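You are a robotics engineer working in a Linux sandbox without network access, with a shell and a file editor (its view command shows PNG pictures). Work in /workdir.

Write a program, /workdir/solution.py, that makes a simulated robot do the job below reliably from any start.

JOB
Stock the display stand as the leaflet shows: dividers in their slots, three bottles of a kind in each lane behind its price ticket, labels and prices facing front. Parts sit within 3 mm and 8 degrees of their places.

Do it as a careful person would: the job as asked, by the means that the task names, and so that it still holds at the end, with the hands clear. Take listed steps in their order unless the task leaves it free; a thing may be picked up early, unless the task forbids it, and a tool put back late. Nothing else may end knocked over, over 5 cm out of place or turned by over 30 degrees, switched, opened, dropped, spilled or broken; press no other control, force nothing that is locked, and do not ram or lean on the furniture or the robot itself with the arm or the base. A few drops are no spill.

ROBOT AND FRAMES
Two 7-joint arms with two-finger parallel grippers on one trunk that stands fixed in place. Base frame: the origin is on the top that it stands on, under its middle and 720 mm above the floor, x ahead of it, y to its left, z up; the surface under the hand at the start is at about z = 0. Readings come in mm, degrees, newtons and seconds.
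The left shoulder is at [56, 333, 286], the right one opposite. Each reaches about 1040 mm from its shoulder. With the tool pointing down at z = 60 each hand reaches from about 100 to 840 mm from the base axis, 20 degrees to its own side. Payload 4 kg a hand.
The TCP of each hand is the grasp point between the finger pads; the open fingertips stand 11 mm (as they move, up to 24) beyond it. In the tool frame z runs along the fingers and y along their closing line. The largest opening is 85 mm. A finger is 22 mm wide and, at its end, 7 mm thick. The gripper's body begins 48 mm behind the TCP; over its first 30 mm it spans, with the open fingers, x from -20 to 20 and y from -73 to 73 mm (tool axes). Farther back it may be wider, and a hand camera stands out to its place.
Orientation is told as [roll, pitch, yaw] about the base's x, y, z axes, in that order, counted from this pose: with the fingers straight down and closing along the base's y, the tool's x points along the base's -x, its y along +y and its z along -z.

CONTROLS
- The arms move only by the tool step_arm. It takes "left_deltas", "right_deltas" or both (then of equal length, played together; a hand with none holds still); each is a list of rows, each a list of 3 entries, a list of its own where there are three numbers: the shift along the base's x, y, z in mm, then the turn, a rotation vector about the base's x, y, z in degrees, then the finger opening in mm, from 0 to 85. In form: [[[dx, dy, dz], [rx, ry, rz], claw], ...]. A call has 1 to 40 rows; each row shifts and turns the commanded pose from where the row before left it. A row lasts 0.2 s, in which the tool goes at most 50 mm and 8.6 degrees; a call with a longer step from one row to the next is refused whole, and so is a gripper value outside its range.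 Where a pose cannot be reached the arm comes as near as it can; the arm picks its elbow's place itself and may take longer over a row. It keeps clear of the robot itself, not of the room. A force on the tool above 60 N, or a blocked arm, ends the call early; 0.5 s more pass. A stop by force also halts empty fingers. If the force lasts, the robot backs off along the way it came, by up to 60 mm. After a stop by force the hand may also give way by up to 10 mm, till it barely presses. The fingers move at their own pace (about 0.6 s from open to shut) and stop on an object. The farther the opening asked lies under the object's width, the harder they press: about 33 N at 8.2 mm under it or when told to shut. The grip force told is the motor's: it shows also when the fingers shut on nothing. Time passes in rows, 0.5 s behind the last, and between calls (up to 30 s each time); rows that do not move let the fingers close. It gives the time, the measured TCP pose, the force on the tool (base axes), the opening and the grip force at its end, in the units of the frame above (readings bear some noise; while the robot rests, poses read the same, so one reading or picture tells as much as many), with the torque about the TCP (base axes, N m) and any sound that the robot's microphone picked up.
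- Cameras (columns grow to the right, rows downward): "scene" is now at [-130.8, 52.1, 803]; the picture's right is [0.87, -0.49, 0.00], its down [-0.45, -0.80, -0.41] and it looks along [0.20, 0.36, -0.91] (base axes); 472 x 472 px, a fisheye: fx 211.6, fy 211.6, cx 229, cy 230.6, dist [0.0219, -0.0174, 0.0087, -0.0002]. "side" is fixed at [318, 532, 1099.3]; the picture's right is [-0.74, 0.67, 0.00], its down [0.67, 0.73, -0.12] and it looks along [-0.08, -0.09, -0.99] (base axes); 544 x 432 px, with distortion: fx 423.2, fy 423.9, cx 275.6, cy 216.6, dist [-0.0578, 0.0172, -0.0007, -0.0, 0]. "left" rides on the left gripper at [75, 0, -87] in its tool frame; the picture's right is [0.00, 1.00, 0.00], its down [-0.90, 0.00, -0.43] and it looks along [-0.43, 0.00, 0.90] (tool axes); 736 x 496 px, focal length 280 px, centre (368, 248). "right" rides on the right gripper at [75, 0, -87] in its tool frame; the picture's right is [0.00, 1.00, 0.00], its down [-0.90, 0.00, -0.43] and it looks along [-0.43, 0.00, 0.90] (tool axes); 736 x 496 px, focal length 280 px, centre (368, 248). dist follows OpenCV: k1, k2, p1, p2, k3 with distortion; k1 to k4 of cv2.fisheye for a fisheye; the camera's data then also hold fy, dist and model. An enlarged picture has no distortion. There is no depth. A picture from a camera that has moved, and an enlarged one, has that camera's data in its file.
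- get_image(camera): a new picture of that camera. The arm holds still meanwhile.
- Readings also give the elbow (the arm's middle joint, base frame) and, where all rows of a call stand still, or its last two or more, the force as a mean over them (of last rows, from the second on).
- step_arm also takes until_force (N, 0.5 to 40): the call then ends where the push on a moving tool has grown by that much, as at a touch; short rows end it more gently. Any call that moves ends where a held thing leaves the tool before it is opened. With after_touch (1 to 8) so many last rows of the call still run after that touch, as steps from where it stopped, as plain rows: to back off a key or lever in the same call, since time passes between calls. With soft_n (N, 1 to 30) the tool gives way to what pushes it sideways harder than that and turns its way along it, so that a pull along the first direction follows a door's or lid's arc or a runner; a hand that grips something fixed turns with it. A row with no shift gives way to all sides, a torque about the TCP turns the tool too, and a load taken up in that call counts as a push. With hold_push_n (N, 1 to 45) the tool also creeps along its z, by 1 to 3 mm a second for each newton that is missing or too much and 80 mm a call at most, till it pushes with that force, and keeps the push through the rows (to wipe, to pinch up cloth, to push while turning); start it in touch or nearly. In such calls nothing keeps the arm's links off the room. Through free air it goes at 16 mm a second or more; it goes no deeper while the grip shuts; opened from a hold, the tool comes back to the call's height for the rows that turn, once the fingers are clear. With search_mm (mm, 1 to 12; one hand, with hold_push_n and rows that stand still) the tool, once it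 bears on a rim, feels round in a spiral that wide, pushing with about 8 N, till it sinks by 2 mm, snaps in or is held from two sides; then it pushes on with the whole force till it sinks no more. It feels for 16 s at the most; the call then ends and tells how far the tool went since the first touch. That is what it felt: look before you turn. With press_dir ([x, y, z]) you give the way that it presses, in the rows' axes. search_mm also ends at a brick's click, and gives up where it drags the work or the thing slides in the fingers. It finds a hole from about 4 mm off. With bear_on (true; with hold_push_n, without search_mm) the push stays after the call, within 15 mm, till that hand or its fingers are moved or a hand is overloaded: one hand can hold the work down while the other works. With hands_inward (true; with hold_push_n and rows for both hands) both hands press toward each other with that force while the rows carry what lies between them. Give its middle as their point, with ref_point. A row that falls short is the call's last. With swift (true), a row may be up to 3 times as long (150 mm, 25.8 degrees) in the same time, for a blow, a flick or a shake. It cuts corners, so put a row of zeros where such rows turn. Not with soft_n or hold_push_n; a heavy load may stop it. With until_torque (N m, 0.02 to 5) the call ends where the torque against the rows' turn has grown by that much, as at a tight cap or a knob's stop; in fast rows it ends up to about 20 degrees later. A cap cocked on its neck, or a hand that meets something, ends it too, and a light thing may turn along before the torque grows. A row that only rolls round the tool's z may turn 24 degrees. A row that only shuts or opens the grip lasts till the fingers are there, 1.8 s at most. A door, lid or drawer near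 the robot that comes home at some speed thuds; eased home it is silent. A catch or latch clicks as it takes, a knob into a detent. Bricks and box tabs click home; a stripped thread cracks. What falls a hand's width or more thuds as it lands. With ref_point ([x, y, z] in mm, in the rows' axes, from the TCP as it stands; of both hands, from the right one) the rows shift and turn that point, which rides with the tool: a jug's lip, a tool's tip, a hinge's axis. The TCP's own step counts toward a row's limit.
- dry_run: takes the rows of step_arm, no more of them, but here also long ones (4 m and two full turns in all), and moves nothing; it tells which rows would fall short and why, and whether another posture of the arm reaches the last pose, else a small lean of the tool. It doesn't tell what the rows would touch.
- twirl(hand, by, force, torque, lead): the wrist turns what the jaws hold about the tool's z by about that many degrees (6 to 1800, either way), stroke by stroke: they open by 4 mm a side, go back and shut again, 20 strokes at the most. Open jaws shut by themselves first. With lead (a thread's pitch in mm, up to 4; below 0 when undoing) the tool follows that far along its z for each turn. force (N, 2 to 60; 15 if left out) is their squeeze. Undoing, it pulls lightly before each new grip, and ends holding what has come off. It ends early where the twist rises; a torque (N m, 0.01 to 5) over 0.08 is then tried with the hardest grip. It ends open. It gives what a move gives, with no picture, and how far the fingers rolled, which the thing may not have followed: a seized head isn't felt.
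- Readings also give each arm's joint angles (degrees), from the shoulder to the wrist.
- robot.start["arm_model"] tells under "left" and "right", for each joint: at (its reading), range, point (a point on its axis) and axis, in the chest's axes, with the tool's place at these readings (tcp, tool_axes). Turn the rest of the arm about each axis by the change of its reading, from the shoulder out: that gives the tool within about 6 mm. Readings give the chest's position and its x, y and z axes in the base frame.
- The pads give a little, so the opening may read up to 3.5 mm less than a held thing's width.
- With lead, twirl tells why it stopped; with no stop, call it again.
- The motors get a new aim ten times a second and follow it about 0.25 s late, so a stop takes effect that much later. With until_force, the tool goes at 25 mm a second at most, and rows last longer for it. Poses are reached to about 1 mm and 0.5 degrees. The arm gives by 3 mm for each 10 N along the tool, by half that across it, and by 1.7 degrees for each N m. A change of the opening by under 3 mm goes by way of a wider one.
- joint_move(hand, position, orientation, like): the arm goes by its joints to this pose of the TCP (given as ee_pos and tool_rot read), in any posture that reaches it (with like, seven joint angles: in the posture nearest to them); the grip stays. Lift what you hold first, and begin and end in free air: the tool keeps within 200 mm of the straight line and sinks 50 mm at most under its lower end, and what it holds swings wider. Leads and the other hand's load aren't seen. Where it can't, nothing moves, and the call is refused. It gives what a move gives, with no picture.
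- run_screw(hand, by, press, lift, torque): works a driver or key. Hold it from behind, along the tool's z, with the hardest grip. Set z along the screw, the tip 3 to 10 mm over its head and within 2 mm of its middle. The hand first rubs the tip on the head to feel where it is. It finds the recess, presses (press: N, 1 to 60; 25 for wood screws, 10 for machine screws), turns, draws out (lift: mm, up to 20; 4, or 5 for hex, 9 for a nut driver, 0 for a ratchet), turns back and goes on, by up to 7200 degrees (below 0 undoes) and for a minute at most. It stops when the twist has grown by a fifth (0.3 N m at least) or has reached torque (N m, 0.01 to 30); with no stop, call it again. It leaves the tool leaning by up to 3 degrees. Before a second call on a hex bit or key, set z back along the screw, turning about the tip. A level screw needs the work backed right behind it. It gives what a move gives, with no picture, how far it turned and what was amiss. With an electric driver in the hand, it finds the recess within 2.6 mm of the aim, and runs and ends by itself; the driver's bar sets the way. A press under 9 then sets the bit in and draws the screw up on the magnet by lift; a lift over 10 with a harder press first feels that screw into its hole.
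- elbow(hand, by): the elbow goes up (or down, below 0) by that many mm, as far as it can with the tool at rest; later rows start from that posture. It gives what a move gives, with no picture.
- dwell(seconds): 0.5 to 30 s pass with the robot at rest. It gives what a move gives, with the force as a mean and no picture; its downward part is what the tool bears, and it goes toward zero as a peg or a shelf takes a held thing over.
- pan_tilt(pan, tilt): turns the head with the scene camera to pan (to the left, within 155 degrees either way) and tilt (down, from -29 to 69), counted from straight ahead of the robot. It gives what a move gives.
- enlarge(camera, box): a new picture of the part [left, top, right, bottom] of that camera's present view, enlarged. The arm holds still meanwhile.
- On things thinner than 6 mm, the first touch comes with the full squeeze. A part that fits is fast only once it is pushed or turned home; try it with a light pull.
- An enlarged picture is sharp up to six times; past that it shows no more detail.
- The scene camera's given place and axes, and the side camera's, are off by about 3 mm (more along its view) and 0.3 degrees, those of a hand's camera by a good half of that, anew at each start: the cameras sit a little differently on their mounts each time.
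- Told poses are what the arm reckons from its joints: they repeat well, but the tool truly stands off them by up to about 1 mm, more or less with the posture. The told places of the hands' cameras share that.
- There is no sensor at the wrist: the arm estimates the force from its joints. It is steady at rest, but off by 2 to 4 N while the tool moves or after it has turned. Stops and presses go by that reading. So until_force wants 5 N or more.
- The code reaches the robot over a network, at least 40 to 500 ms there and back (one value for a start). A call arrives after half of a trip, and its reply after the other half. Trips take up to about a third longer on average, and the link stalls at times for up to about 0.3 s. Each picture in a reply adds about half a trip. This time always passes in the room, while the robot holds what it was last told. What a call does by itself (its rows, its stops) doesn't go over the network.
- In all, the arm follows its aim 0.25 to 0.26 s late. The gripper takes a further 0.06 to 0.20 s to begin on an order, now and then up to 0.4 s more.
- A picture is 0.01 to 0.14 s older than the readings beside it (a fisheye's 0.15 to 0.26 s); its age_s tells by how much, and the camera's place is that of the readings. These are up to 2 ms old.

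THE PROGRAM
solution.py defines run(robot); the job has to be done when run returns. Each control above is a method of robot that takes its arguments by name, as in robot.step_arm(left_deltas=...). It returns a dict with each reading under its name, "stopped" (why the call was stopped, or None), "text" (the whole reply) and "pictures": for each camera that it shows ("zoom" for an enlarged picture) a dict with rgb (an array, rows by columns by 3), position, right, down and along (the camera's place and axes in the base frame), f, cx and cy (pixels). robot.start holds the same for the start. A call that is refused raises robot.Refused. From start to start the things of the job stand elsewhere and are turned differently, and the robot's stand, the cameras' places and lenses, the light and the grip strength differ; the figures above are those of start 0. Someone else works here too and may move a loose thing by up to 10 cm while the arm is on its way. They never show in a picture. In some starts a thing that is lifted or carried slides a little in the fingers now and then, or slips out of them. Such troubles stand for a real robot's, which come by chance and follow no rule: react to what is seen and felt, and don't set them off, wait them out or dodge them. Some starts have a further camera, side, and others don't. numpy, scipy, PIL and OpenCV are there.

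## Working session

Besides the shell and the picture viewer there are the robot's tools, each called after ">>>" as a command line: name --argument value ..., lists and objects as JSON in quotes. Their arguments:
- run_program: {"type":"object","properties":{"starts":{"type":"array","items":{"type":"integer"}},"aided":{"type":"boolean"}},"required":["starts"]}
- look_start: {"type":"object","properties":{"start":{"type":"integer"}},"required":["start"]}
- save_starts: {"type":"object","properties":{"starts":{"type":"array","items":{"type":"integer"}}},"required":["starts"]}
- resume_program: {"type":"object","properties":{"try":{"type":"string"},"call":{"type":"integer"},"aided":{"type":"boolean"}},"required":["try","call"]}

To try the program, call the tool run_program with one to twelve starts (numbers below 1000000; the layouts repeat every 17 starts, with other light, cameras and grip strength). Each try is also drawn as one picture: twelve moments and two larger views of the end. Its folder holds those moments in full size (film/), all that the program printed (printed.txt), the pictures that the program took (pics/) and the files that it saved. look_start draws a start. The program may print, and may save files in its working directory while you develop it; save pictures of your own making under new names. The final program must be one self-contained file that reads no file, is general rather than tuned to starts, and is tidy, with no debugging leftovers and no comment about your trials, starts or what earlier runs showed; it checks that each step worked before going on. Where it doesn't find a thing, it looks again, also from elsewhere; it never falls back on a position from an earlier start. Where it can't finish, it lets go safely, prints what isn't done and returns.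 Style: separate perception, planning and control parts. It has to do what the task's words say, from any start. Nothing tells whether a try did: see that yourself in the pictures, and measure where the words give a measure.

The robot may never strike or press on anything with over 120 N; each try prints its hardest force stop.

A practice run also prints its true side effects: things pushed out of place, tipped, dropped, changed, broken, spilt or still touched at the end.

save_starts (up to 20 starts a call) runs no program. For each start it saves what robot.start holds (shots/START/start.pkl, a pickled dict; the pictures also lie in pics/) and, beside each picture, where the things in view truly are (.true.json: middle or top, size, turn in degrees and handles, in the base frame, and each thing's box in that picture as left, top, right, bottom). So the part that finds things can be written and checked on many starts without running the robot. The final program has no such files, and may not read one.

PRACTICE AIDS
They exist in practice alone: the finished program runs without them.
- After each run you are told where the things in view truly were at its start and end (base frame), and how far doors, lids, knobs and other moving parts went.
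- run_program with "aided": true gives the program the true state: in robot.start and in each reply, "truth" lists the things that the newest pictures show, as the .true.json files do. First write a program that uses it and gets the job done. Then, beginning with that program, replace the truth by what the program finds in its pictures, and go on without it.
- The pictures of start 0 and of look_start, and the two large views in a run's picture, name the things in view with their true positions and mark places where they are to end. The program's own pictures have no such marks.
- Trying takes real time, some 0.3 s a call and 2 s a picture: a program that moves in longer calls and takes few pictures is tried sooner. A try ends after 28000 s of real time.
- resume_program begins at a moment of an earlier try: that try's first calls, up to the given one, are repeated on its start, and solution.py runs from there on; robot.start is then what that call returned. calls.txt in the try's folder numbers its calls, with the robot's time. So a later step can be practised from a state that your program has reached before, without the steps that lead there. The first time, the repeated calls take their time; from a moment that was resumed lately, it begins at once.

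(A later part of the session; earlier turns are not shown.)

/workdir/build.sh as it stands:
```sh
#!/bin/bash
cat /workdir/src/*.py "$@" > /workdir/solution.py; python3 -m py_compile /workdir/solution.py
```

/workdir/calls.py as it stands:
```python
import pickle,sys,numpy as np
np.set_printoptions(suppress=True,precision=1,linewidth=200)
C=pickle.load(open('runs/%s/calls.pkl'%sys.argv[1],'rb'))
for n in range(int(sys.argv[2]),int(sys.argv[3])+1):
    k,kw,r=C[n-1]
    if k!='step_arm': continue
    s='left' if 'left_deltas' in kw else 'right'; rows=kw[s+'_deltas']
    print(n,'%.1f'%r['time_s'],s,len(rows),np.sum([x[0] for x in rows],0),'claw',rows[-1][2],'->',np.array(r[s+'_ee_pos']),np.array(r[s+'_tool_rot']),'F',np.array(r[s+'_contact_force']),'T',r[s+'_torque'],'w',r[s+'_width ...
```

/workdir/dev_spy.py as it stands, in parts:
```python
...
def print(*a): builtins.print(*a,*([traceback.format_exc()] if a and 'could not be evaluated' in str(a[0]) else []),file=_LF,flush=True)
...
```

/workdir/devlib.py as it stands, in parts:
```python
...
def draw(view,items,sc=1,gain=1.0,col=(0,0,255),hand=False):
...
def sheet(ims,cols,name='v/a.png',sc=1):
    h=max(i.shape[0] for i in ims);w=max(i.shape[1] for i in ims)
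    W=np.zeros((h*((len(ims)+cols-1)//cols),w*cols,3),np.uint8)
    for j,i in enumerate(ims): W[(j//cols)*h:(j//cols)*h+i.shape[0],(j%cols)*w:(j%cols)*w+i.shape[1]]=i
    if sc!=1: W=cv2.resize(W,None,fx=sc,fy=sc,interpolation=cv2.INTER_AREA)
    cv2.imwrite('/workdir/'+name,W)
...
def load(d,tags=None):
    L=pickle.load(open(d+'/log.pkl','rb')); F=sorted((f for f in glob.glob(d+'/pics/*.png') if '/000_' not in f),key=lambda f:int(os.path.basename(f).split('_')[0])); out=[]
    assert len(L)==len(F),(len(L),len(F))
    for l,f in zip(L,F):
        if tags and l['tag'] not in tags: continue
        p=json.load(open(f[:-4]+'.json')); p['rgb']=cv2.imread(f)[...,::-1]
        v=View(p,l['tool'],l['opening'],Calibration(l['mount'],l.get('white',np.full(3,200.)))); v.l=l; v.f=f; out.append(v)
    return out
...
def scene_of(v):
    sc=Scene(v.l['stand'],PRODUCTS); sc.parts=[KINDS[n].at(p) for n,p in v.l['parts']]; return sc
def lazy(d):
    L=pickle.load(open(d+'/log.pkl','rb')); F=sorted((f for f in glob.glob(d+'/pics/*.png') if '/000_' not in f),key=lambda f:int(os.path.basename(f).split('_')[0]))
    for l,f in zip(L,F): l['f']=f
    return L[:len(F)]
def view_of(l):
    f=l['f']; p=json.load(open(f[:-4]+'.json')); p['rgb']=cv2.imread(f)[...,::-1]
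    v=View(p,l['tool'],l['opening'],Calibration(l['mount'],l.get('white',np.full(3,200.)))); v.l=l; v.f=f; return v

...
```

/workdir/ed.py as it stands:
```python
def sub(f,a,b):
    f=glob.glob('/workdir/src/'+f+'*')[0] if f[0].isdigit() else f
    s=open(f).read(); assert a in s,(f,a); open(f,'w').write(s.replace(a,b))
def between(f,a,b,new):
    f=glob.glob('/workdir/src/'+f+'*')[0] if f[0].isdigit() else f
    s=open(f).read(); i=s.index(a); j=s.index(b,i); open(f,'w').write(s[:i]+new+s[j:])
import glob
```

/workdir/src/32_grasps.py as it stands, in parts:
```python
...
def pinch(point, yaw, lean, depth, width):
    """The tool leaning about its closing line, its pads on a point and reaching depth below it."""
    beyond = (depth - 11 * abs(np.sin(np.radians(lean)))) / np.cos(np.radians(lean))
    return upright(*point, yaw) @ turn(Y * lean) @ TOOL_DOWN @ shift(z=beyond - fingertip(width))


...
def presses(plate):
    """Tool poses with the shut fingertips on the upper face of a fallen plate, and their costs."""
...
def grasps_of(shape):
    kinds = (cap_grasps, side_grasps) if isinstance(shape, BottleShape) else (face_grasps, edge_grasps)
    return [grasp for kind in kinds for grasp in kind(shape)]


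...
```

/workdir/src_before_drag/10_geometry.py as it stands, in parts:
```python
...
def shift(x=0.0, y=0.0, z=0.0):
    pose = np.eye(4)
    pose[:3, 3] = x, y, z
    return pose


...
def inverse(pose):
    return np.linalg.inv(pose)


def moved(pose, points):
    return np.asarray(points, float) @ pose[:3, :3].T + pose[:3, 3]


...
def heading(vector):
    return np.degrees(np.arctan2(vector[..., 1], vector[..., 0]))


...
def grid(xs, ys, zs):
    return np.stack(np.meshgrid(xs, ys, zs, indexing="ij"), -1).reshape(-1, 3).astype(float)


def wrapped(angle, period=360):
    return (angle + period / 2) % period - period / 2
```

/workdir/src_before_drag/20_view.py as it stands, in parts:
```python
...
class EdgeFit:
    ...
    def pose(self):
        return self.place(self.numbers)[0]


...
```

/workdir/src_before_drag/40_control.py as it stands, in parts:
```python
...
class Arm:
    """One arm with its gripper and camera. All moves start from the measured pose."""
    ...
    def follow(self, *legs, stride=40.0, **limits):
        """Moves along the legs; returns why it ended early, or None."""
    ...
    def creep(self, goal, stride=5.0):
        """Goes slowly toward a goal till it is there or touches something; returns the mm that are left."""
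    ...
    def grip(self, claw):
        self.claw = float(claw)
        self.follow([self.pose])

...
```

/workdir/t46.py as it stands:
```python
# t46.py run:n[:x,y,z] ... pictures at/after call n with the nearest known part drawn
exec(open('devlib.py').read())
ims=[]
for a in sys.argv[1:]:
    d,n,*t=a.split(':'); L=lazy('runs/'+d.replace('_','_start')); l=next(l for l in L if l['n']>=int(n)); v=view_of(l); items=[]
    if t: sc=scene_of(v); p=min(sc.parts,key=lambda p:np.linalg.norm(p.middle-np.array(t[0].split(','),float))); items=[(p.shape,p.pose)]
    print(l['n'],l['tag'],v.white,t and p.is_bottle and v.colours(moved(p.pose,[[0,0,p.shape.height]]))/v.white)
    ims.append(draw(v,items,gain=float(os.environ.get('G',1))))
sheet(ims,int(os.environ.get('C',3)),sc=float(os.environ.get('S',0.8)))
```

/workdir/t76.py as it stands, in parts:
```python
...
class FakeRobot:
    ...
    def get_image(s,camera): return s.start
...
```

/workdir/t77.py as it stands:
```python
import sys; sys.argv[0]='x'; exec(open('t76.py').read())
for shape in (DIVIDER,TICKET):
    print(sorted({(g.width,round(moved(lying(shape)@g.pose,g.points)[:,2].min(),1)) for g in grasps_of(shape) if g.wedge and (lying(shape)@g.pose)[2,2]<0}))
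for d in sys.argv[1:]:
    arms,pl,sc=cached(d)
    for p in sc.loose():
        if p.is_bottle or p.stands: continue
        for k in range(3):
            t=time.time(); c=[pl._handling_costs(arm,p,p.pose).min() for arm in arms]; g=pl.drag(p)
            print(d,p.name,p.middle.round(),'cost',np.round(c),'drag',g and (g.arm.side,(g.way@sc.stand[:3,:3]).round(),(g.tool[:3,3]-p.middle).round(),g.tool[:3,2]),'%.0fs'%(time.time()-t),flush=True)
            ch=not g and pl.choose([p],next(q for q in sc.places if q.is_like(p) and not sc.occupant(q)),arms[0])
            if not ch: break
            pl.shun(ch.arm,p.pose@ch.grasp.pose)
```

```bash
cd /workdir && cut -c1-170 runs/034_start330/log.txt | grep -v -E " jm |ticket 10 clar|^   true|^INSP" | head -60
```

```text
survey [37 636s cpu1]
surveyed [46 649s cpu41] [] 
      TRUE price ticket [296.0, 302.0, 27.0] tilt 90
== [46 649s cpu41] iron ticket 4
Setback: no iron ticket is in reach
survey [83 762s cpu43]
surveyed [92 779s cpu81] [] 
      iron ticket [296. 300.  27.] terr [-0.3 -2.2  0.4] yaw -0 tilt 88/90 
      TRUE price ticket [296.0, 302.0, 27.0] tilt 90
== [92 779s cpu81] iron ticket 4
   measure True iron ticket 1 [-1.9  4.  -1.8] sup 0.98 terr [-2.2  1.8 -1.4] yaw 0 tilt 89/90
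   measure True iron ticket 2 [ 0.6 -0.   0.1] sup 0.84 terr [-1.6  1.8 -1.4] yaw 0 tilt 90/90
   DRAG [101 832s cpu87] iron ticket right [294. 304.  26.] [ 52. -19.   0.]
   ! 105 ["stopped in row 14 (right hand): the force on the tool changed by as much as was asked; the commanded pose now lies on the row's li"]
   ! 106 ["stopped in row 5 (right hand): the force on the tool changed by as much as was asked; the commanded pose now lies on the row's lin"]
   dragged [108 856s cpu87] joints allow a turn about the tool's z of: [210.0, -170.0] chest position: [0.0, -0.1, 285.7] chest axes: [[1.0, 0.0, 0.0001], [0.0, 1.0, 0.00
   measure False iron ticket 1 [0. 0. 0.] sup 0.16 terr [ 49.1 -16.1 -10.9] yaw 0 tilt 90/90
Setback: the iron ticket is not where it was
survey [148 941s cpu88]
surveyed [157 957s cpu127] [] 
      iron ticket [296. 299.  27.] terr [-0.5 -1.8  1.2] yaw 1 tilt 90/90 
      TRUE price ticket [297.0, 301.0, 26.0] tilt 90
== [157 957s cpu127] iron ticket 4
   measure True iron ticket 1 [-2.3  1.   0.1] sup 0.87 terr [-2.8 -0.7  1.3] yaw 1 tilt 91/90
   measure True iron ticket 2 [ 1.4  2.5 -2.1] sup 0.74 terr [-1.4  1.7 -0.8] yaw 0 tilt 89/90
   DRAG [166 1010s cpu133] iron ticket right [296. 303.  25.] [ 52. -19.   0.]
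   ! 170 ["stopped in row 15 (right hand): the force on the tool changed by as much as was asked; the commanded pose now lies on the row's li"]
   ! 171 ["stopped in row 4 (right hand): the force on the tool changed by as much as was asked; the commanded pose now lies on the row's lin"]
   dragged [173 1034s cpu134]  joints allow a turn about the tool's z of: [300.0, -80.0] chest position: [0.0, -0.1, 285.7] chest axes: [[1.0, 0.0, 0.0001], [0.0, 1.0, 0.
   measure False iron ticket 1 [0. 0. 0.] sup 0.24 terr [ 49.3 -17.1 -10.9] yaw 0 tilt 90/90
Setback: the iron ticket is not where it was
survey [212 1118s cpu134]
surveyed [221 1133s cpu173] [] 
      iron ticket [298. 298.  27.] terr [ 0.2 -2.6  1.1] yaw -179 tilt 89/90 
      TRUE price ticket [298.0, 301.0, 26.0] tilt 90
== [221 1133s cpu173] iron ticket 4
   measure True iron ticket 1 [-0.1  3.8 -2.1] sup 0.99 terr [ 0.1  1.2 -1. ] yaw -180 tilt 93/90
   measure True iron ticket 2 [ 0.4 -0.2  0.7] sup 0.87 terr [ 0.5  0.9 -0.3] yaw -180 tilt 92/90
   DRAG [230 1185s cpu179] iron ticket right [299. 302.  26.] [ 52. -19.   0.]
   ! 234 ["stopped in row 15 (right hand): the force on the tool changed by as much as was asked; the commanded pose now lies on the row's li"]
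   ! 235 ["stopped in row 5 (right hand): the force on the tool changed by as much as was asked; the commanded pose now lies on the row's lin"]
   dragged [237 1208s cpu180] joints allow a turn about the tool's z of: [120.0, -260.0] chest position: [0.0, -0.1, 285.7] chest axes: [[1.0, 0.0, 0.0001], [0.0, 1.0, 0.
   measure False iron ticket 1 [0. 0. 0.] sup 0.25 terr [ 50.2 -16.9 -10.9] yaw -180 tilt 90/90
Setback: the iron ticket is not where it was
survey [277 1304s cpu180]
surveyed [286 1319s cpu218] [] 
      iron ticket [300. 298.  26.] terr [-0.2 -1.9  0.2] yaw -0 tilt 88/90 
      TRUE price ticket [300.0, 300.0, 26.0] tilt 90
== [286 1319s cpu218] iron ticket 4
   measure True iron ticket 1 [-0.9  3.2 -2.8] sup 0.98 terr [-1.1  1.4 -2.6] yaw 0 tilt 88/90
   measure True iron ticket 2 [ 0.8 -0.5  1.7] sup 0.67 terr [-0.3  0.9 -0.9] yaw -1 tilt 89/90
   DRAG [295 1375s cpu224] iron ticket right [300. 301.  25.] [ 52. -19.   0.]
   ! 299 ["stopped in row 15 (right hand): the force on the tool changed by as much as was asked; the commanded pose now lies on the row's li"]
   ! 300 ["stopped in row 5 (right hand): the force on the tool changed by as much as was asked; the commanded pose now lies on the row's lin"]
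   dragged [302 1398s cpu224]  joints allow a turn about the tool's z of: [80.0, -300.0] chest position: [0.0, -0.1, 285.7] chest axes: [[1.0, 0.0, 0.0001], [0.0, 1.0, 0.
   measure False iron ticket 1 [0. 0. 0.] sup 0.43 terr [ 50.4 -17.9 -10.9] yaw -1 tilt 90/90
Setback: the iron ticket is not where it was
Not done: iron ticket, lutein ticket, fish oil ticket, iron bottle, lutein bottle, fish oil bottle, iron bottle, lutein bottle, fish oil bottle, iron bottle, lutein bottl
END [307 1412s cpu225]
```

```bash
cd /workdir; for n in 104 169 233 298; do python3 calls.py 034_start330 $n $((n+4)) | cut -c1-170; echo; done; cat > t84.py <<'EOF'
exec(open('devlib.py').read())
L=[l for l in lazy('runs/034_start330') if l['tag']=='examine']; ims=[]
for l in L[-3:]:
    v=view_of(l); sc=scene_of(v); p=next(p for p in sc.parts if p.name=='iron ticket')
    print(l['n'],moved(inverse(sc.stand)@p.pose,grid((-30,30),[0],(0,42))).round().tolist()); ims.append(draw(v,[]))
sheet(ims,3,sc=.6)
EOF
python3 t84.py
```

```text
104 844.3 right 1 [ -0.1  -0.5 -18.9] claw 0.0 -> [295.2 304.1  76.4] [  0.    0.1 -94.9] F [ 0.5 -0.1  0.5] T [0.03, 0.13, -0.09] w 0.0 
105 847.9 right 17 [ -0.4  -0.4 -33.6] claw 0.0 -> [295.  304.2  54.1] [  0.2   0.  -94.6] F [0.3 0.1 3.5] T [-0.21, -0.17, -0.03] w 0.0 row 14 
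106 849.7 right 6 [ -0.2  -0.5 -11.3] claw 0.0 -> [295.  304.2  54. ] [  0.2   0.  -94.6] F [ 0.3 -1.7 -0.5] T [0.06, 0.09, -0.02] w 0.0 row 5 (
107 854.2 right 19 [ 51.7 -18.8   0. ] claw 0.0 -> [341.2 289.1  38.6] [ -0.3   0.2 -94.8] F [-6.4  1.3 11.1] T [-0.19, 0.07, 0.05] w 0.0 
108 855.7 right 4 [ 0.2 -0.2 45. ] claw 0.0 -> [346.1 284.7  75.5] [ -0.1  -0.2 -94.8] F [-2.1  1.3 -3.3] T [-0.26, -0.36, -0.11] w 0.0 

169 1023.1 right 1 [  0.9  -0.1 -20.5] claw 0.0 -> [296.7 302.3  75.8] [ 0.1  0.1 -4.9] F [-0.4  0.4  0.8] T [-0.03, -0.01, -0.06] w 0.0 
170 1026.8 right 17 [ -0.7   0.4 -33.4] claw 0.0 -> [297.  302.9  56.4] [ 0.6 -0.4 -4.9] F [ 0.9  1.2 -2.1] T [-0.16, -0.06, -0.08] w 0.0 row 15 
171 1028.4 right 8 [ -1.   -0.2 -14. ] claw 0.0 -> [296.7 303.3  56.5] [ 0.  -0.2 -4.4] F [ 0.1 -1.7  0.3] T [0.19, -0.06, -0.02] w 0.0 row 4 (
172 1032.9 right 19 [ 51.7 -18.8   0. ] claw 0.0 -> [344.3 285.8  38.5] [ 0.3  0.  -4.2] F [-5.9  0.   6.7] T [0.01, -0.17, 0.09] w 0.0 
173 1034.5 right 4 [-0.  -0.2 45. ] claw 0.0 -> [347.6 282.6  79.9] [-0.2 -0.1 -4.6] F [-0.2 -1.2 -1.2] T [0.21, -0.06, 0.01] w 0.0 

233 1196.5 right 1 [ -0.2  -0.  -20. ] claw 0.0 -> [298.8 301.4  76. ] [  0.   -0.2 175.3] F [ 1.8 -0.1  0.6] T [0.11, 0.35, -0.06] w 0.0 
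234 1200.2 right 17 [  0.1   0.6 -33.1] claw 0.0 -> [299.3 302.5  55.5] [  0.   -0.2 175.3] F [-0.4  1.1  1.6] T [-0.13, -0.21, 0.13] w 0.0 row 15 
235 1202.0 right 7 [ -0.4  -0.5 -12.6] claw 0.0 -> [299.3 302.4  55.6] [  0.1  -0.2 175.3] F [ 0.3 -0.4  1.2] T [-0.06, 0.1, -0.03] w 0.0 row 5 (
236 1206.6 right 19 [ 51.7 -18.8   0. ] claw 0.0 -> [346.1 286.5  38.5] [ -0.4  -0.3 175.4] F [-3.   0.4  7.6] T [0.14, 0.21, 0.03] w 0.0 
237 1208.1 right 4 [ 0.2 -0.3 45. ] claw 0.0 -> [350.8 282.6  78.2] [  0.1   0.2 175. ] F [ 0.9 -0.9 -2.4] T [0.04, 0.28, -0.12] w 0.0 

298 1386.8 right 1 [ -0.4   0.2 -20.3] claw 0.0 -> [299.1 301.1  75.8] [  0.    0.1 144. ] F [ 0.4 -0.8 -1.4] T [0.15, 0.08, -0.11] w 0.0 
299 1390.5 right 17 [  0.9  -0.2 -33.5] claw 0.0 -> [301.2 301.7  54.8] [ -0.1   0.  144.5] F [ 0.4 -0.3  1.8] T [-0.06, -0.03, 0.04] w 0.0 row 15 
300 1392.2 right 7 [ -1.2  -0.8 -12.5] claw 0.0 -> [300.9 301.5  54.8] [ -0.2  -0.5 144.5] F [0.6 0.4 1.3] T [-0.13, 0.07, 0.02] w 0.0 row 5 (
301 1396.7 right 19 [ 51.7 -18.8   0. ] claw 0.0 -> [347.7 285.4  38.7] [ -0.1  -0.6 144.3] F [-4.7  1.2  9. ] T [-0.29, 0.09, -0.06] w 0.0 
302 1398.2 right 4 [ 0.3 -0.3 45. ] claw 0.0 -> [351.9 281.8  77.7] [  0.1  -0.2 144.2] F [ 0.2  2.  -2.6] T [-0.22, -0.03, -0.11] w 0.0 

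292 [[42.0, -92.0, 36.0], [84.0, -92.0, 38.0], [42.0, -36.0, 14.0], [84.0, -36.0, 16.0]]
295 [[39.0, -93.0, 34.0], [81.0, -92.0, 35.0], [39.0, -37.0, 11.0], [81.0, -37.0, 13.0]]
305 [[53.0, -41.0, 15.0], [95.0, -41.0, 15.0], [54.0, 19.0, 15.0], [96.0, 19.0, 15.0]]
```

View /workdir/v/a.png

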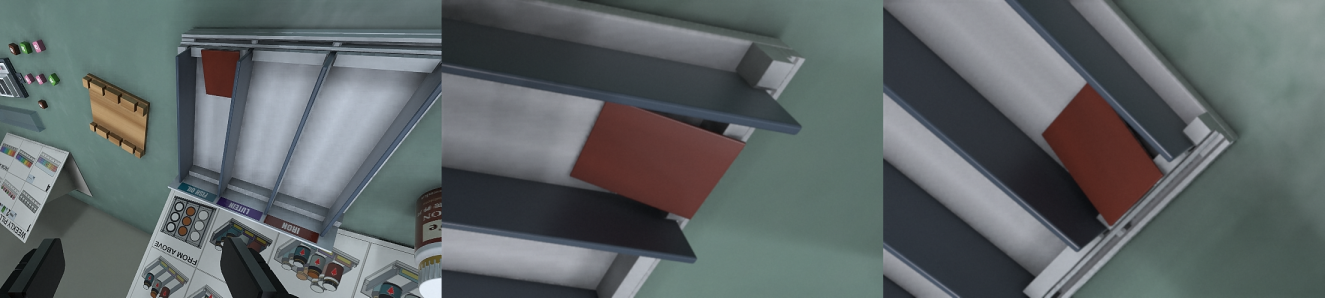

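```bash
cd /workdir && cat > e7.py <<'EOF'
exec(open('ed.py').read())
between('32','def presses(','@functools.lru_cache(None)\ndef grasps_of(','''def presses(plate):
    """Tool poses with the shut fingertips on a fallen plate, on its highest edge if it slopes, and their costs."""
    shape, up, shares = plate.shape, np.sign(plate.pose[2, 1]), np.array([0, -0.25, 0.25, -0.5, 0.5])
    offsets = grid(shares * shape.length, [0], shares * shape.height)
    points = moved(plate.pose, offsets + (0, up * shape.thickness / 2, shape.height / 2))
    highest = np.flatnonzero(points[:, 2] > points[:, 2].max() - 2.5)
    ways = list(itertools.product(highest, range(0, 360, 30), (0, -25, 25)))
    tools = [pinch(points[index], heading(plate.pose[:3, 0]) + yaw, lean, 0, 0) for index, yaw, lean in ways]
    return np.array(tools), np.array([np.linalg.norm(offsets[index]) / 3 + abs(lean) for index, _, lean in ways])


''')
EOF
python3 e7.py; python3 t77.py 030_330 030_332; ./build.sh dev_spy.py dev_state.py
```

```text
[(44.0, np.float64(1.7)), (44.0, np.float64(1.9))]
[(42.0, np.float64(1.6)), (42.0, np.float64(1.8)), (60.0, np.float64(2.5)), (60.0, np.float64(2.8))]
030_330 iron ticket [293. 300.  28.] cost [22. 67.] drag None 0s
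030_330 iron ticket [293. 300.  28.] cost [22. 67.] drag None 0s
030_330 iron ticket [293. 300.  28.] cost [122.  67.] drag ('right', array([14., 53.,  0.]), array([-28.,   3.,  34.]), array([ 0.,  0., -1.])) 2s
030_332 divider [ 302. -136.    2.] cost [inf inf] drag ('left', array([-0., 80.,  0.]), array([ 0.,  0., 26.]), array([ 0.,  0., -1.])) 6s
```

>>> resume_program --try "030_start330" --call 285 --aided true

```text
start 330: the program ran to its end; ended at 1553 s after 393 calls; force stops 0; side effects: none; picture: runs/035_start330/film.png
truly, at the start (base frame, mm): display stand middle [368.0, 358.0, 37.0], turned -95.0 degrees; lane divider middle [403.0, 133.0, 30.0], turned -109.0 degrees; lane divider middle [392.0, 99.0, 30.0], turned -109.0 degrees; lane divider middle [380.0, 65.0, 30.0], turned -109.0 degrees; lane divider middle [368.0, 31.0, 30.0], turned -109.0 degrees; price ticket middle [150.0, 56.0, 29.0], turned -71.0 degrees; price ticket middle [94.0, 223.0, 29.0], turned -71.0 degrees; price ticket middle [122.0, 139.0, 29.0], turned -71.0 degrees; sealed lutein bottle middle [132.0, 494.0, 51.0], turned -42.0 degrees; sealed iron bottle middle [117.0, 600.0, 57.0], turned 179.0 degrees; sealed fish oil bottle middle [233.0, 707.0, 47.0], turned -67.0 degrees; sealed fish oil bottle middle [323.0, 540.0, 47.0], turned -125.0 degrees; sealed lutein bottle middle [317.0, 620.0, 51.0], turned 0.0 degrees; sealed iron bottle middle [325.0, 714.0, 57.0], turned -79.0 degrees; sealed iron bottle middle [428.0, 541.0, 57.0], turned -40.0 degrees; sealed fish oil bottle middle [429.0, 634.0, 47.0], turned -172.0 degrees
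truly, at the end (base frame, mm): display stand middle [369.0, 358.0, 37.0], turned -95.0 degrees; lane divider middle [370.0, 324.0, 36.0], turned -95.0 degrees; lane divider middle [364.0, 256.0, 36.0], turned -95.0 degrees; lane divider middle [376.0, 392.0, 36.0], turned -95.0 degrees; lane divider middle [382.0, 459.0, 36.0], turned 85.0 degrees; price ticket middle [279.0, 433.0, 35.0], turned 85.0 degrees; price ticket middle [94.0, 223.0, 29.0], turned -71.0 degrees; price ticket middle [123.0, 139.0, 29.0], turned -71.0 degrees; sealed lutein bottle middle [132.0, 494.0, 51.0], turned -42.0 degrees; sealed iron bottle middle [117.0, 600.0, 57.0], turned 179.0 degrees; sealed fish oil bottle middle [233.0, 707.0, 47.0], turned -67.0 degrees; sealed fish oil bottle middle [323.0, 540.0, 47.0], turned -125.0 degrees; sealed lutein bottle middle [317.0, 620.0, 51.0], turned 0.0 degrees; sealed iron bottle middle [325.0, 714.0, 57.0], turned -79.0 degrees; sealed iron bottle middle [428.0, 541.0, 57.0], turned -40.0 degrees; sealed fish oil bottle middle [429.0, 634.0, 47.0], turned -172.0 degrees
```

```bash
cd /workdir && cut -c1-150 runs/035_start330/log.txt | grep -v -E " jm |ticket 10 clar|^   true|^INSP|dragged|^   ! |^survey " | head -60
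```

```text
surveyed [46 653s cpu38] [] 
      iron ticket [295. 302.  23.] terr [-1.4  0.4 -4.3] yaw -180 tilt 89/90 
      TRUE price ticket [296.0, 302.0, 27.0] tilt 90
== [46 653s cpu38] iron ticket 4
Setback: no iron ticket is in reach
surveyed [91 778s cpu78] [] 
      iron ticket [290. 308.  36.] terr [-6.1  6.3  9.3] yaw -93 tilt 87/90 
      TRUE price ticket [296.0, 302.0, 27.0] tilt 90
== [91 778s cpu78] iron ticket 4
   can_take True right iron ticket [290. 308.  36.] g45 w42/52 lean90 regrasp twist 1.2
   measure True iron ticket 1 [-1.4 -2.6 -0.5] sup 0.59 terr [-7.6  3.7  8.8] yaw -89 tilt 90/90
   measure True iron ticket 2 [-1.1  0.8 -1. ] sup 0.58 terr [-8.7  4.5  7.8] yaw -90 tilt 93/90
   can_take True right iron ticket [287. 306.  35.] g45 w42/52 lean90 regrasp twist 23.5
   measure True iron ticket 3 [-1.2  1.7 -3.4] sup 0.49 terr [-9.9  6.1  4.4] yaw -90 tilt 91/90
Setback: the right hand did not get hold of the iron ticket
surveyed [158 953s cpu117] [] 
      iron ticket [323. 302.  15.] terr [-0.2 -2.4  0.1] yaw -179 tilt 90/90 
      TRUE price ticket [323.0, 304.0, 15.0] tilt 90
== [158 953s cpu117] iron ticket 4
   measure True iron ticket 1 [-1.4 -1.9  0. ] sup 0.65 terr [-1.6 -4.3  0.1] yaw 179 tilt 90/90
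   measure True iron ticket 2 [1.2 6.  0. ] sup 0.79 terr [-0.4  1.7  0.1] yaw -180 tilt 90/90
   DRAG [167 1008s cpu133] iron ticket right [323. 306.  15.] [ 16. -11.   0.]
   measure True iron ticket 1 [-2.4  3.2  0. ] sup 1.00 terr [-1.4  2.4  0.1] yaw -180 tilt 90/90
   measure True iron ticket 2 [ 0.5 -0.4  0. ] sup 0.77 terr [-0.9  2.   0.1] yaw -180 tilt 90/90
   can_take True right iron ticket [337. 297.  15.] g57 w60/70 lean90 regrasp twist 20.5
   measure True iron ticket 1 [ 0.2 -0.3  0. ] sup 0.80 terr [-0.6  1.7  0.1] yaw -180 tilt 90/90
   measure True iron ticket 2 [-0.1  0.2  0. ] sup 0.58 terr [-0.8  1.9  0.1] yaw -180 tilt 90/90
   can_take True right iron ticket [337. 297.  15.] g57 w60/70 lean90 regrasp twist 22.0
   measure True iron ticket 3 [-0.1 -1.   0. ] sup 0.70 terr [-0.9  0.9  0.1] yaw 180 tilt 90/90
Setback: the right hand did not get hold of the iron ticket
surveyed [243 1185s cpu177] [] 
      iron ticket [337. 294.  15.] terr [-0.5 -2.2  0.1] yaw 0 tilt 90/90 
      TRUE price ticket [338.0, 296.0, 15.0] tilt 90
== [243 1185s cpu177] iron ticket 4
   measure True iron ticket 1 [-0.7  2.   0. ] sup 0.99 terr [-1.2 -0.2  0.1] yaw 1 tilt 90/90
   measure True iron ticket 2 [0.8 1.1 0. ] sup 0.74 terr [-0.4  0.9  0.1] yaw -0 tilt 90/90
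   can_take True right iron ticket [338. 297.  15.] g57 w60/70 lean90 regrasp twist 18.1
   measure True iron ticket 1 [-1.4 -0.2  0. ] sup 1.00 terr [-1.8  0.8  0.1] yaw 0 tilt 90/90
   measure True iron ticket 2 [ 1.5 -0.8  0. ] sup 0.70 terr [-0.4 -0.1  0.1] yaw -0 tilt 90/90
   can_take True right iron ticket [338. 296.  15.] g57 w60/70 lean90 regrasp twist 37.1
   measure True iron ticket 3 [-0. -0.  0.] sup 0.75 terr [-0.4 -0.1  0.1] yaw -0 tilt 90/90
Setback: the right hand did not get hold of the iron ticket
surveyed [315 1379s cpu224] [] 
      iron ticket [335. 295.  15.] terr [-0.2 -2.2  0.1] yaw 180 tilt 90/90 
      TRUE price ticket [335.0, 297.0, 15.0] tilt 90
== [315 1379s cpu224] iron ticket 4
   can_take True left iron ticket [335. 295.  15.] g59 w60/70 lean110 regrasp twist 2.3
   measure True iron ticket 1 [-0.2  0.3  0. ] sup 1.00 terr [-0.4 -2.   0.1] yaw 180 tilt 90/90
   measure True iron ticket 2 [ 0.5 -0.5  0. ] sup 0.95 terr [ 0.1 -2.5  0.1] yaw -180 tilt 90/90
   can_take True right iron ticket [335. 295.  15.] g57 w60/70 lean90 regrasp twist 4.0
   measure True iron ticket 1 [1.5 2.  0. ] sup 0.83 terr [ 1.5 -0.5  0.1] yaw 179 tilt 90/90
   measure True iron ticket 2 [-2.7  0.8  0. ] sup 0.64 terr [-1.2  0.3  0.1] yaw 179 tilt 90/90
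   can_take True right iron ticket [334. 297.  15.] g58 w60/70 lean110 regrasp twist 19.7
   measure True iron ticket 3 [0. 0. 0.] sup 0.75 terr [-1.2  0.3  0.1] yaw 179 tilt 90/90
   handover [343 1469s cpu226] right ('g5 w2/14 lean10', array([439., -15., 317.]))
   measure True iron ticket 1 [ 0.4 -3.7  0.6] sup 0.95 terr [-0.6 -2.6  0.8] yaw -180 tilt 59/118
   measure True iron ticket 2 [-0.1  3.8  3.7] sup 0.68 terr [-0.8  1.2  4.6] yaw -179 tilt 61/118
   can_take True left iron ticket [439.   4. 331.] g5 w2/14 lean10 regrasp twist 45.5
   measure True iron ticket 3 [-0.3 -0.  -0.4] sup 0.59 terr [-1.1  1.2  4.2] yaw -179 tilt 60/118
   slide [ 0.8 -1.5] [ 0.6  0.1 -0. ] sup 0.86 terr [ 0.8 -1.8  0.9] yaw -180 tilt 0/179
```

```bash
cd /workdir && tail -n 14 runs/035_start330/log.txt | cut -c1-170; grep "ticket iron" runs/035_start330/log.txt | cut -c1-120; python3 - <<'EOF'
import pickle
C=pickle.load(open('/workdir/runs/035_start330/calls.pkl','rb'))
for i,(k,kw,r) in enumerate(C):
    if k=='step_arm' and 'right_deltas' in kw and r['right_ee_pos'][2]<50 and i>180: print(i+1,len(kw['right_deltas']),kw['right_deltas'][-1][2],r['right_ee_pos'],r['right_tool_rot'],r['right_contact_force'],r['right_width'],(r['stopped'] or '')[:40])
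EOF
```

```text
   measure True iron ticket 3 [-0.3 -0.  -0.4] sup 0.59 terr [-1.1  1.2  4.2] yaw -179 tilt 60/118
   jm 365 right [-88.6, 14.5, 2.4, 76.3, -0.8, 89.2, 82.1]
   slide [ 0.8 -1.5] [ 0.6  0.1 -0. ] sup 0.86 terr [ 0.8 -1.8  0.9] yaw -180 tilt 0/179
   stand [-0.7 -0.   0.2 -0.  -0.1  0. ] sup 0.97 n630
   slide [-0.4 -2. ] [ 0.3  0.1 -0. ] sup 0.92 terr [ 0.5 -0.8  1.5] yaw -180 tilt 0/179
   stand [-0.5 -0.5  0.6  0.  -0.  -0.1] sup 0.95 n429
   release [375 1523s cpu227] [-0.22  0.8   0.39] [0.5, 0.0, 5.6]
   ticket iron ticket 3 clarity 0.0  terr [ 0.3 -0.4  0.5] yaw -180 tilt 0/180
INSPECT [388 1542s cpu229] True 0.0/0 0.0/0 0.0/0 0.0/0 0.0/0 - - - - - - - - - - - 
   true 0.7/0 0.7/0 0.5/0 0.4/0 1.2/180 - - - - - - - - - - -
   ticket iron ticket 1 clarity -0.5  terr [ 0.3 -0.4  0.5] yaw -180 tilt 0/180
   jm 393 left [-88.4, 14.6, 2.8, 76.0, -1.0, 89.6, -27.8]
Not done: lutein ticket, fish oil ticket, iron bottle, lutein bottle, fish oil bottle, iron bottle, lutein bottle, fish oil bottle, iron bottle, lutein bottle, fish oil b
END [393 1553s cpu229]
   ticket iron ticket 10 clarity 0.0 turned terr [-1.4  0.4 -4.3] yaw -180 tilt 89/90
   ticket iron ticket 10 clarity 0.0  terr [-6.1  6.3  9.3] yaw -93 tilt 87/90
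   ticket iron ticket 10 clarity 0.0  terr [-0.2 -2.4  0.1] yaw -179 tilt 90/90
   ticket iron ticket 10 clarity 0.0  terr [-0.5 -2.2  0.1] yaw 0 tilt 90/90
   ticket iron ticket 10 clarity 0.0  terr [-0.2 -2.2  0.1] yaw 180 tilt 90/90
   ticket iron ticket 3 clarity 0.0  terr [ 0.3 -0.4  0.5] yaw -180 tilt 0/180
   ticket iron ticket 1 clarity -0.5  terr [ 0.3 -0.4  0.5] yaw -180 tilt 0/180
193 7 70.0 [336.7, 294.9, 30.8] [0.0, 0.0, -93.7] [-2.0, -2.0, 3.7] 70.3 
194 1 0.0 [336.9, 298.6, 40.4] [-0.1, 0.3, -93.8] [-3.0, 0.0, 13.4] 0.0 
195 1 1.2 [337.0, 298.6, 40.4] [0.0, 0.4, -93.8] [-2.8, 0.9, 13.1] 0.0 
196 1 4.3 [337.1, 298.4, 40.9] [0.0, 0.3, -93.8] [-0.2, 0.7, -0.1] 0.0 
197 1 70.0 [337.1, 298.3, 40.7] [0.0, 0.3, -93.8] [-1.2, -2.3, -1.0] 70.0 
265 7 70.0 [337.3, 295.8, 30.9] [0.3, 0.0, 86.0] [0.3, -0.5, 1.8] 70.0 
266 1 0.0 [338.5, 297.9, 39.8] [0.0, -0.2, 86.1] [-1.2, 0.7, 10.3] 0.0 
267 1 1.2 [338.4, 297.8, 39.8] [0.0, -0.2, 86.1] [-1.8, 0.3, 9.5] 0.0 
268 1 4.3 [338.5, 297.7, 40.1] [0.0, -0.2, 86.1] [-2.6, -0.4, -2.6] 0.0 
269 1 70.0 [338.4, 297.7, 39.9] [0.0, -0.1, 86.1] [-2.3, -0.8, 0.1] 70.8 
341 6 70.0 [334.0, 291.1, 34.7] [-0.1, 20.2, -94.6] [-0.1, 1.7, 0.1] 70.3 
342 1 0.0 [333.9, 291.5, 36.7] [-0.2, 20.1, -94.7] [-1.0, -0.1, 2.4] 59.9 
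```

```bash
cd /workdir; cat > dev_x.py <<'EOF'


def run(robot):
    arm=Arm(robot,'right'); arm.claw=72.0
    def where():
        T=robot.get_image(camera='right')['truth']; t=min((t for t in T if 'ticket' in t['name']),key=lambda t:np.linalg.norm(t['centre']-arm.pose[:3,3])); return t
    for rep in range(3):
      for depth,squeeze,lean in itertools.product((0.3,1.3,2.5),(3,5,60),(0,20)):
        t=where(); yaw=t['yaw']-90; yaw=-94+wrapped(yaw+94,180)
        tool=pinch((*t['centre'][:2],14),yaw,lean,depth,60)
        arm.claw=72.0; arm.follow([shift(z=15)@tool]); arm.creep(tool); z=arm.pose[2,3]-tool[2,3]
        arm.grip(60-squeeze); w=arm.opening; arm.follow([shift(z=12)@arm.pose],stride=6); w2=arm.opening; h=where()['centre'][2]
        print(depth,squeeze,lean,'z %.1f'%z,w,w2,'lifted' if h>20 else 'FAIL',t['centre'],t['yaw'])
        if h>20: arm.creep(shift(z=1.5)@tool)
        arm.grip(72)
EOF
./build.sh dev_x.py; python3 t46.py 035_330:390
```

```text
391 inspect [200.65 211.02 223.21] []
```

>>> resume_program --try "035_start330" --call 477 --aided true

```text
start 330: the program ran to its end; ended at 1526 s after 403 calls; force stops 0; side effects: none; picture: runs/036_start330/film.png
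truly, at the start (base frame, mm): display stand middle [368.0, 358.0, 37.0], turned -95.0 degrees; lane divider middle [403.0, 133.0, 30.0], turned -109.0 degrees; lane divider middle [392.0, 99.0, 30.0], turned -109.0 degrees; lane divider middle [380.0, 65.0, 30.0], turned -109.0 degrees; lane divider middle [368.0, 31.0, 30.0], turned -109.0 degrees; price ticket middle [150.0, 56.0, 29.0], turned -71.0 degrees; price ticket middle [94.0, 223.0, 29.0], turned -71.0 degrees; price ticket middle [122.0, 139.0, 29.0], turned -71.0 degrees; sealed lutein bottle middle [132.0, 494.0, 51.0], turned -42.0 degrees; sealed iron bottle middle [117.0, 600.0, 57.0], turned 179.0 degrees; sealed fish oil bottle middle [233.0, 707.0, 47.0], turned -67.0 degrees; sealed fish oil bottle middle [323.0, 540.0, 47.0], turned -125.0 degrees; sealed lutein bottle middle [317.0, 620.0, 51.0], turned 0.0 degrees; sealed iron bottle middle [325.0, 714.0, 57.0], turned -79.0 degrees; sealed iron bottle middle [428.0, 541.0, 57.0], turned -40.0 degrees; sealed fish oil bottle middle [429.0, 634.0, 47.0], turned -172.0 degrees
truly, at the end (base frame, mm): display stand middle [369.0, 358.0, 37.0], turned -95.0 degrees; lane divider middle [370.0, 324.0, 36.0], turned -95.0 degrees; lane divider middle [364.0, 256.0, 36.0], turned -95.0 degrees; lane divider middle [376.0, 392.0, 36.0], turned -95.0 degrees; lane divider middle [382.0, 459.0, 36.0], turned 85.0 degrees; price ticket middle [396.0, 290.0, 15.0], turned 3.0 degrees; price ticket middle [94.0, 223.0, 29.0], turned -71.0 degrees; price ticket middle [123.0, 139.0, 29.0], turned -71.0 degrees; sealed iron bottle middle [117.0, 600.0, 57.0], turned 179.0 degrees; sealed fish oil bottle middle [233.0, 707.0, 47.0], turned -67.0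 degrees; sealed fish oil bottle middle [323.0, 540.0, 47.0], turned -125.0 degrees; sealed lutein bottle middle [317.0, 620.0, 51.0], turned 0.0 degrees; sealed iron bottle middle [325.0, 714.0, 57.0], turned -79.0 degrees; sealed iron bottle middle [428.0, 541.0, 57.0], turned -40.0 degrees; sealed fish oil bottle middle [429.0, 634.0, 47.0], turned -172.0 degrees; sealed lutein bottle middle [443.0, 721.0, 51.0], turned -144.0 degrees
 59.9 59.9 lifted [346.0, 298.0, 15.0] -2.0
1.3 60 0 z 0.4 0.0 0.0 FAIL [346.0, 298.0, 15.0] -2.0
1.3 60 20 z -0.1 59.6 59.6 lifted [355.0, 297.0, 15.0] -2.0
2.5 3 0 z -0.0 57.7 57.1 FAIL [355.0, 297.0, 15.0] -2.0
2.5 3 20 z -0.0 59.9 59.9 lifted [355.0, 296.0, 15.0] -2.0
2.5 5 0 z 0.4 55.7 55.2 FAIL [356.0, 296.0, 15.0] -2.0
2.5 5 20 z 0.2 59.9 59.9 lifted [356.0, 296.0, 15.0] -2.0
2.5 60 0 z -0.5 0.0 0.0 FAIL [356.0, 296.0, 15.0] -2.0
2.5 60 20 z 0.1 59.9 59.9 lifted [363.0, 295.0, 15.0] -2.0
0.3 3 0 z 0.4 57.7 57.1 FAIL [363.0, 295.0, 15.0] -2.0
0.3 3 20 z 0.4 59.9 59.9 lifted [364.0, 294.0, 15.0] -2.0
0.3 5 0 z -0.3 55.2 55.2 FAIL [364.0, 296.0, 15.0] -2.0
0.3 5 20 z -0.6 59.9 59.9 lifted [364.0, 295.0, 15.0] -2.0
0.3 60 0 z -1.0 0.0 0.0 FAIL [364.0, 296.0, 15.0] 0.0
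0.3 60 20 z 0.9 59.9 59.9 lifted [368.0, 296.0, 15.0] 0.0
1.3 3 0 z 0.1 57.7 57.1 FAIL [368.0, 295.0, 15.0] 0.0
1.3 3 20 z -0.5 59.9 59.9 lifted [367.0, 295.0, 15.0] 0.0
1.3 5 0 z 0.3 55.7 55.2 FAIL [368.0, 295.0, 15.0] 0.0
1.3 5 20 z 0.4 59.9 59.9 lifted [368.0, 294.0, 15.0] 0.0
1.3 60 0 z -0.9 0.0 0.0 FAIL [369.0, 294.0, 15.0] 0.0
1.3 60 20 z -0.9 59.9 59.9 lifted [382.0, 294.0, 15.0] 1.0
2.5 3 0 z -0.0 57.7 57.1 FAIL [382.0, 294.0, 15.0] 0.0
2.5 3 20 z -0.1 59.9 59.9 lifted [382.0, 294.0, 15.0] 0.0
2.5 5 0 z -0.4 55.7 55.2 FAIL [382.0, 294.0, 15.0] 0.0
2.5 5 20 z 0.1 59.9 59.9 lifted [380.0, 292.0, 15.0] 1.0
2.5 60 0 z 0.4 0.0 0.0 FAIL [380.0, 293.0, 15.0] 2.0
2.5 60 20 z 15.9 0.0 0.0 FAIL [394.0, 292.0, 15.0] 3.0
0.3 3 0 z 0.1 57.1 57.1 FAIL [394.0, 292.0, 15.0] 3.0
0.3 3 20 z 14.7 57.1 57.1 FAIL [395.0, 291.0, 15.0] 3.0
0.3 5 0 z 9.9 55.2 55.2 FAIL [395.0, 291.0, 15.0] 3.0
0.3 5 20 z 15.1 55.2 55.2 FAIL [395.0, 291.0, 15.0] 3.0
0.3 60 0 z 10.1 0.0 0.0 FAIL [395.0, 291.0, 15.0] 3.0
0.3 60 20 z 14.8 0.0 0.0 FAIL [395.0, 291.0, 15.0] 3.0
1.3 3 0 z -0.4 57.1 56.8 FAIL [395.0, 291.0, 15.0] 3.0
1.3 3 20 z 16.6 56.8 56.8 FAIL [396.0, 290.0, 15.0] 3.0
1.3 5 0 z 12.1 54.9 54.9 FAIL [396.0, 290.0, 15.0] 3.0
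1.3 5 20 z 16.6 54.9 54.9 FAIL [396.0, 290.0, 15.0] 3.0
1.3 60 0 z 12.8 0.0 0.0 FAIL [396.0, 290.0, 15.0] 3.0
1.3 60 20 z 15.9 0.0 0.0 FAIL [396.0, 290.0, 15.0] 3.0
2.5 3 0 z 13.0 56.8 56.8 FAIL [396.0, 290.0, 15.0] 3.0
2.5 3 20 z 17.2 56.8 56.8 FAIL [396.0, 290.0, 15.0] 3.0
2.5 5 0 z 13.4 54.9 54.9 FAIL [396.0, 290.0, 15.0] 3.0
2.5 5 20 z 17.3 54.9 54.9 FAIL [396.0, 290.0, 15.0] 3.0
2.5 60 0 z 12.7 0.0 0.0 FAIL [396.0, 290.0, 15.0] 3.0
2.5 60 20 z 17.0 0.0 0.0 FAIL [396.0, 290.0, 15.0] 3.0
```

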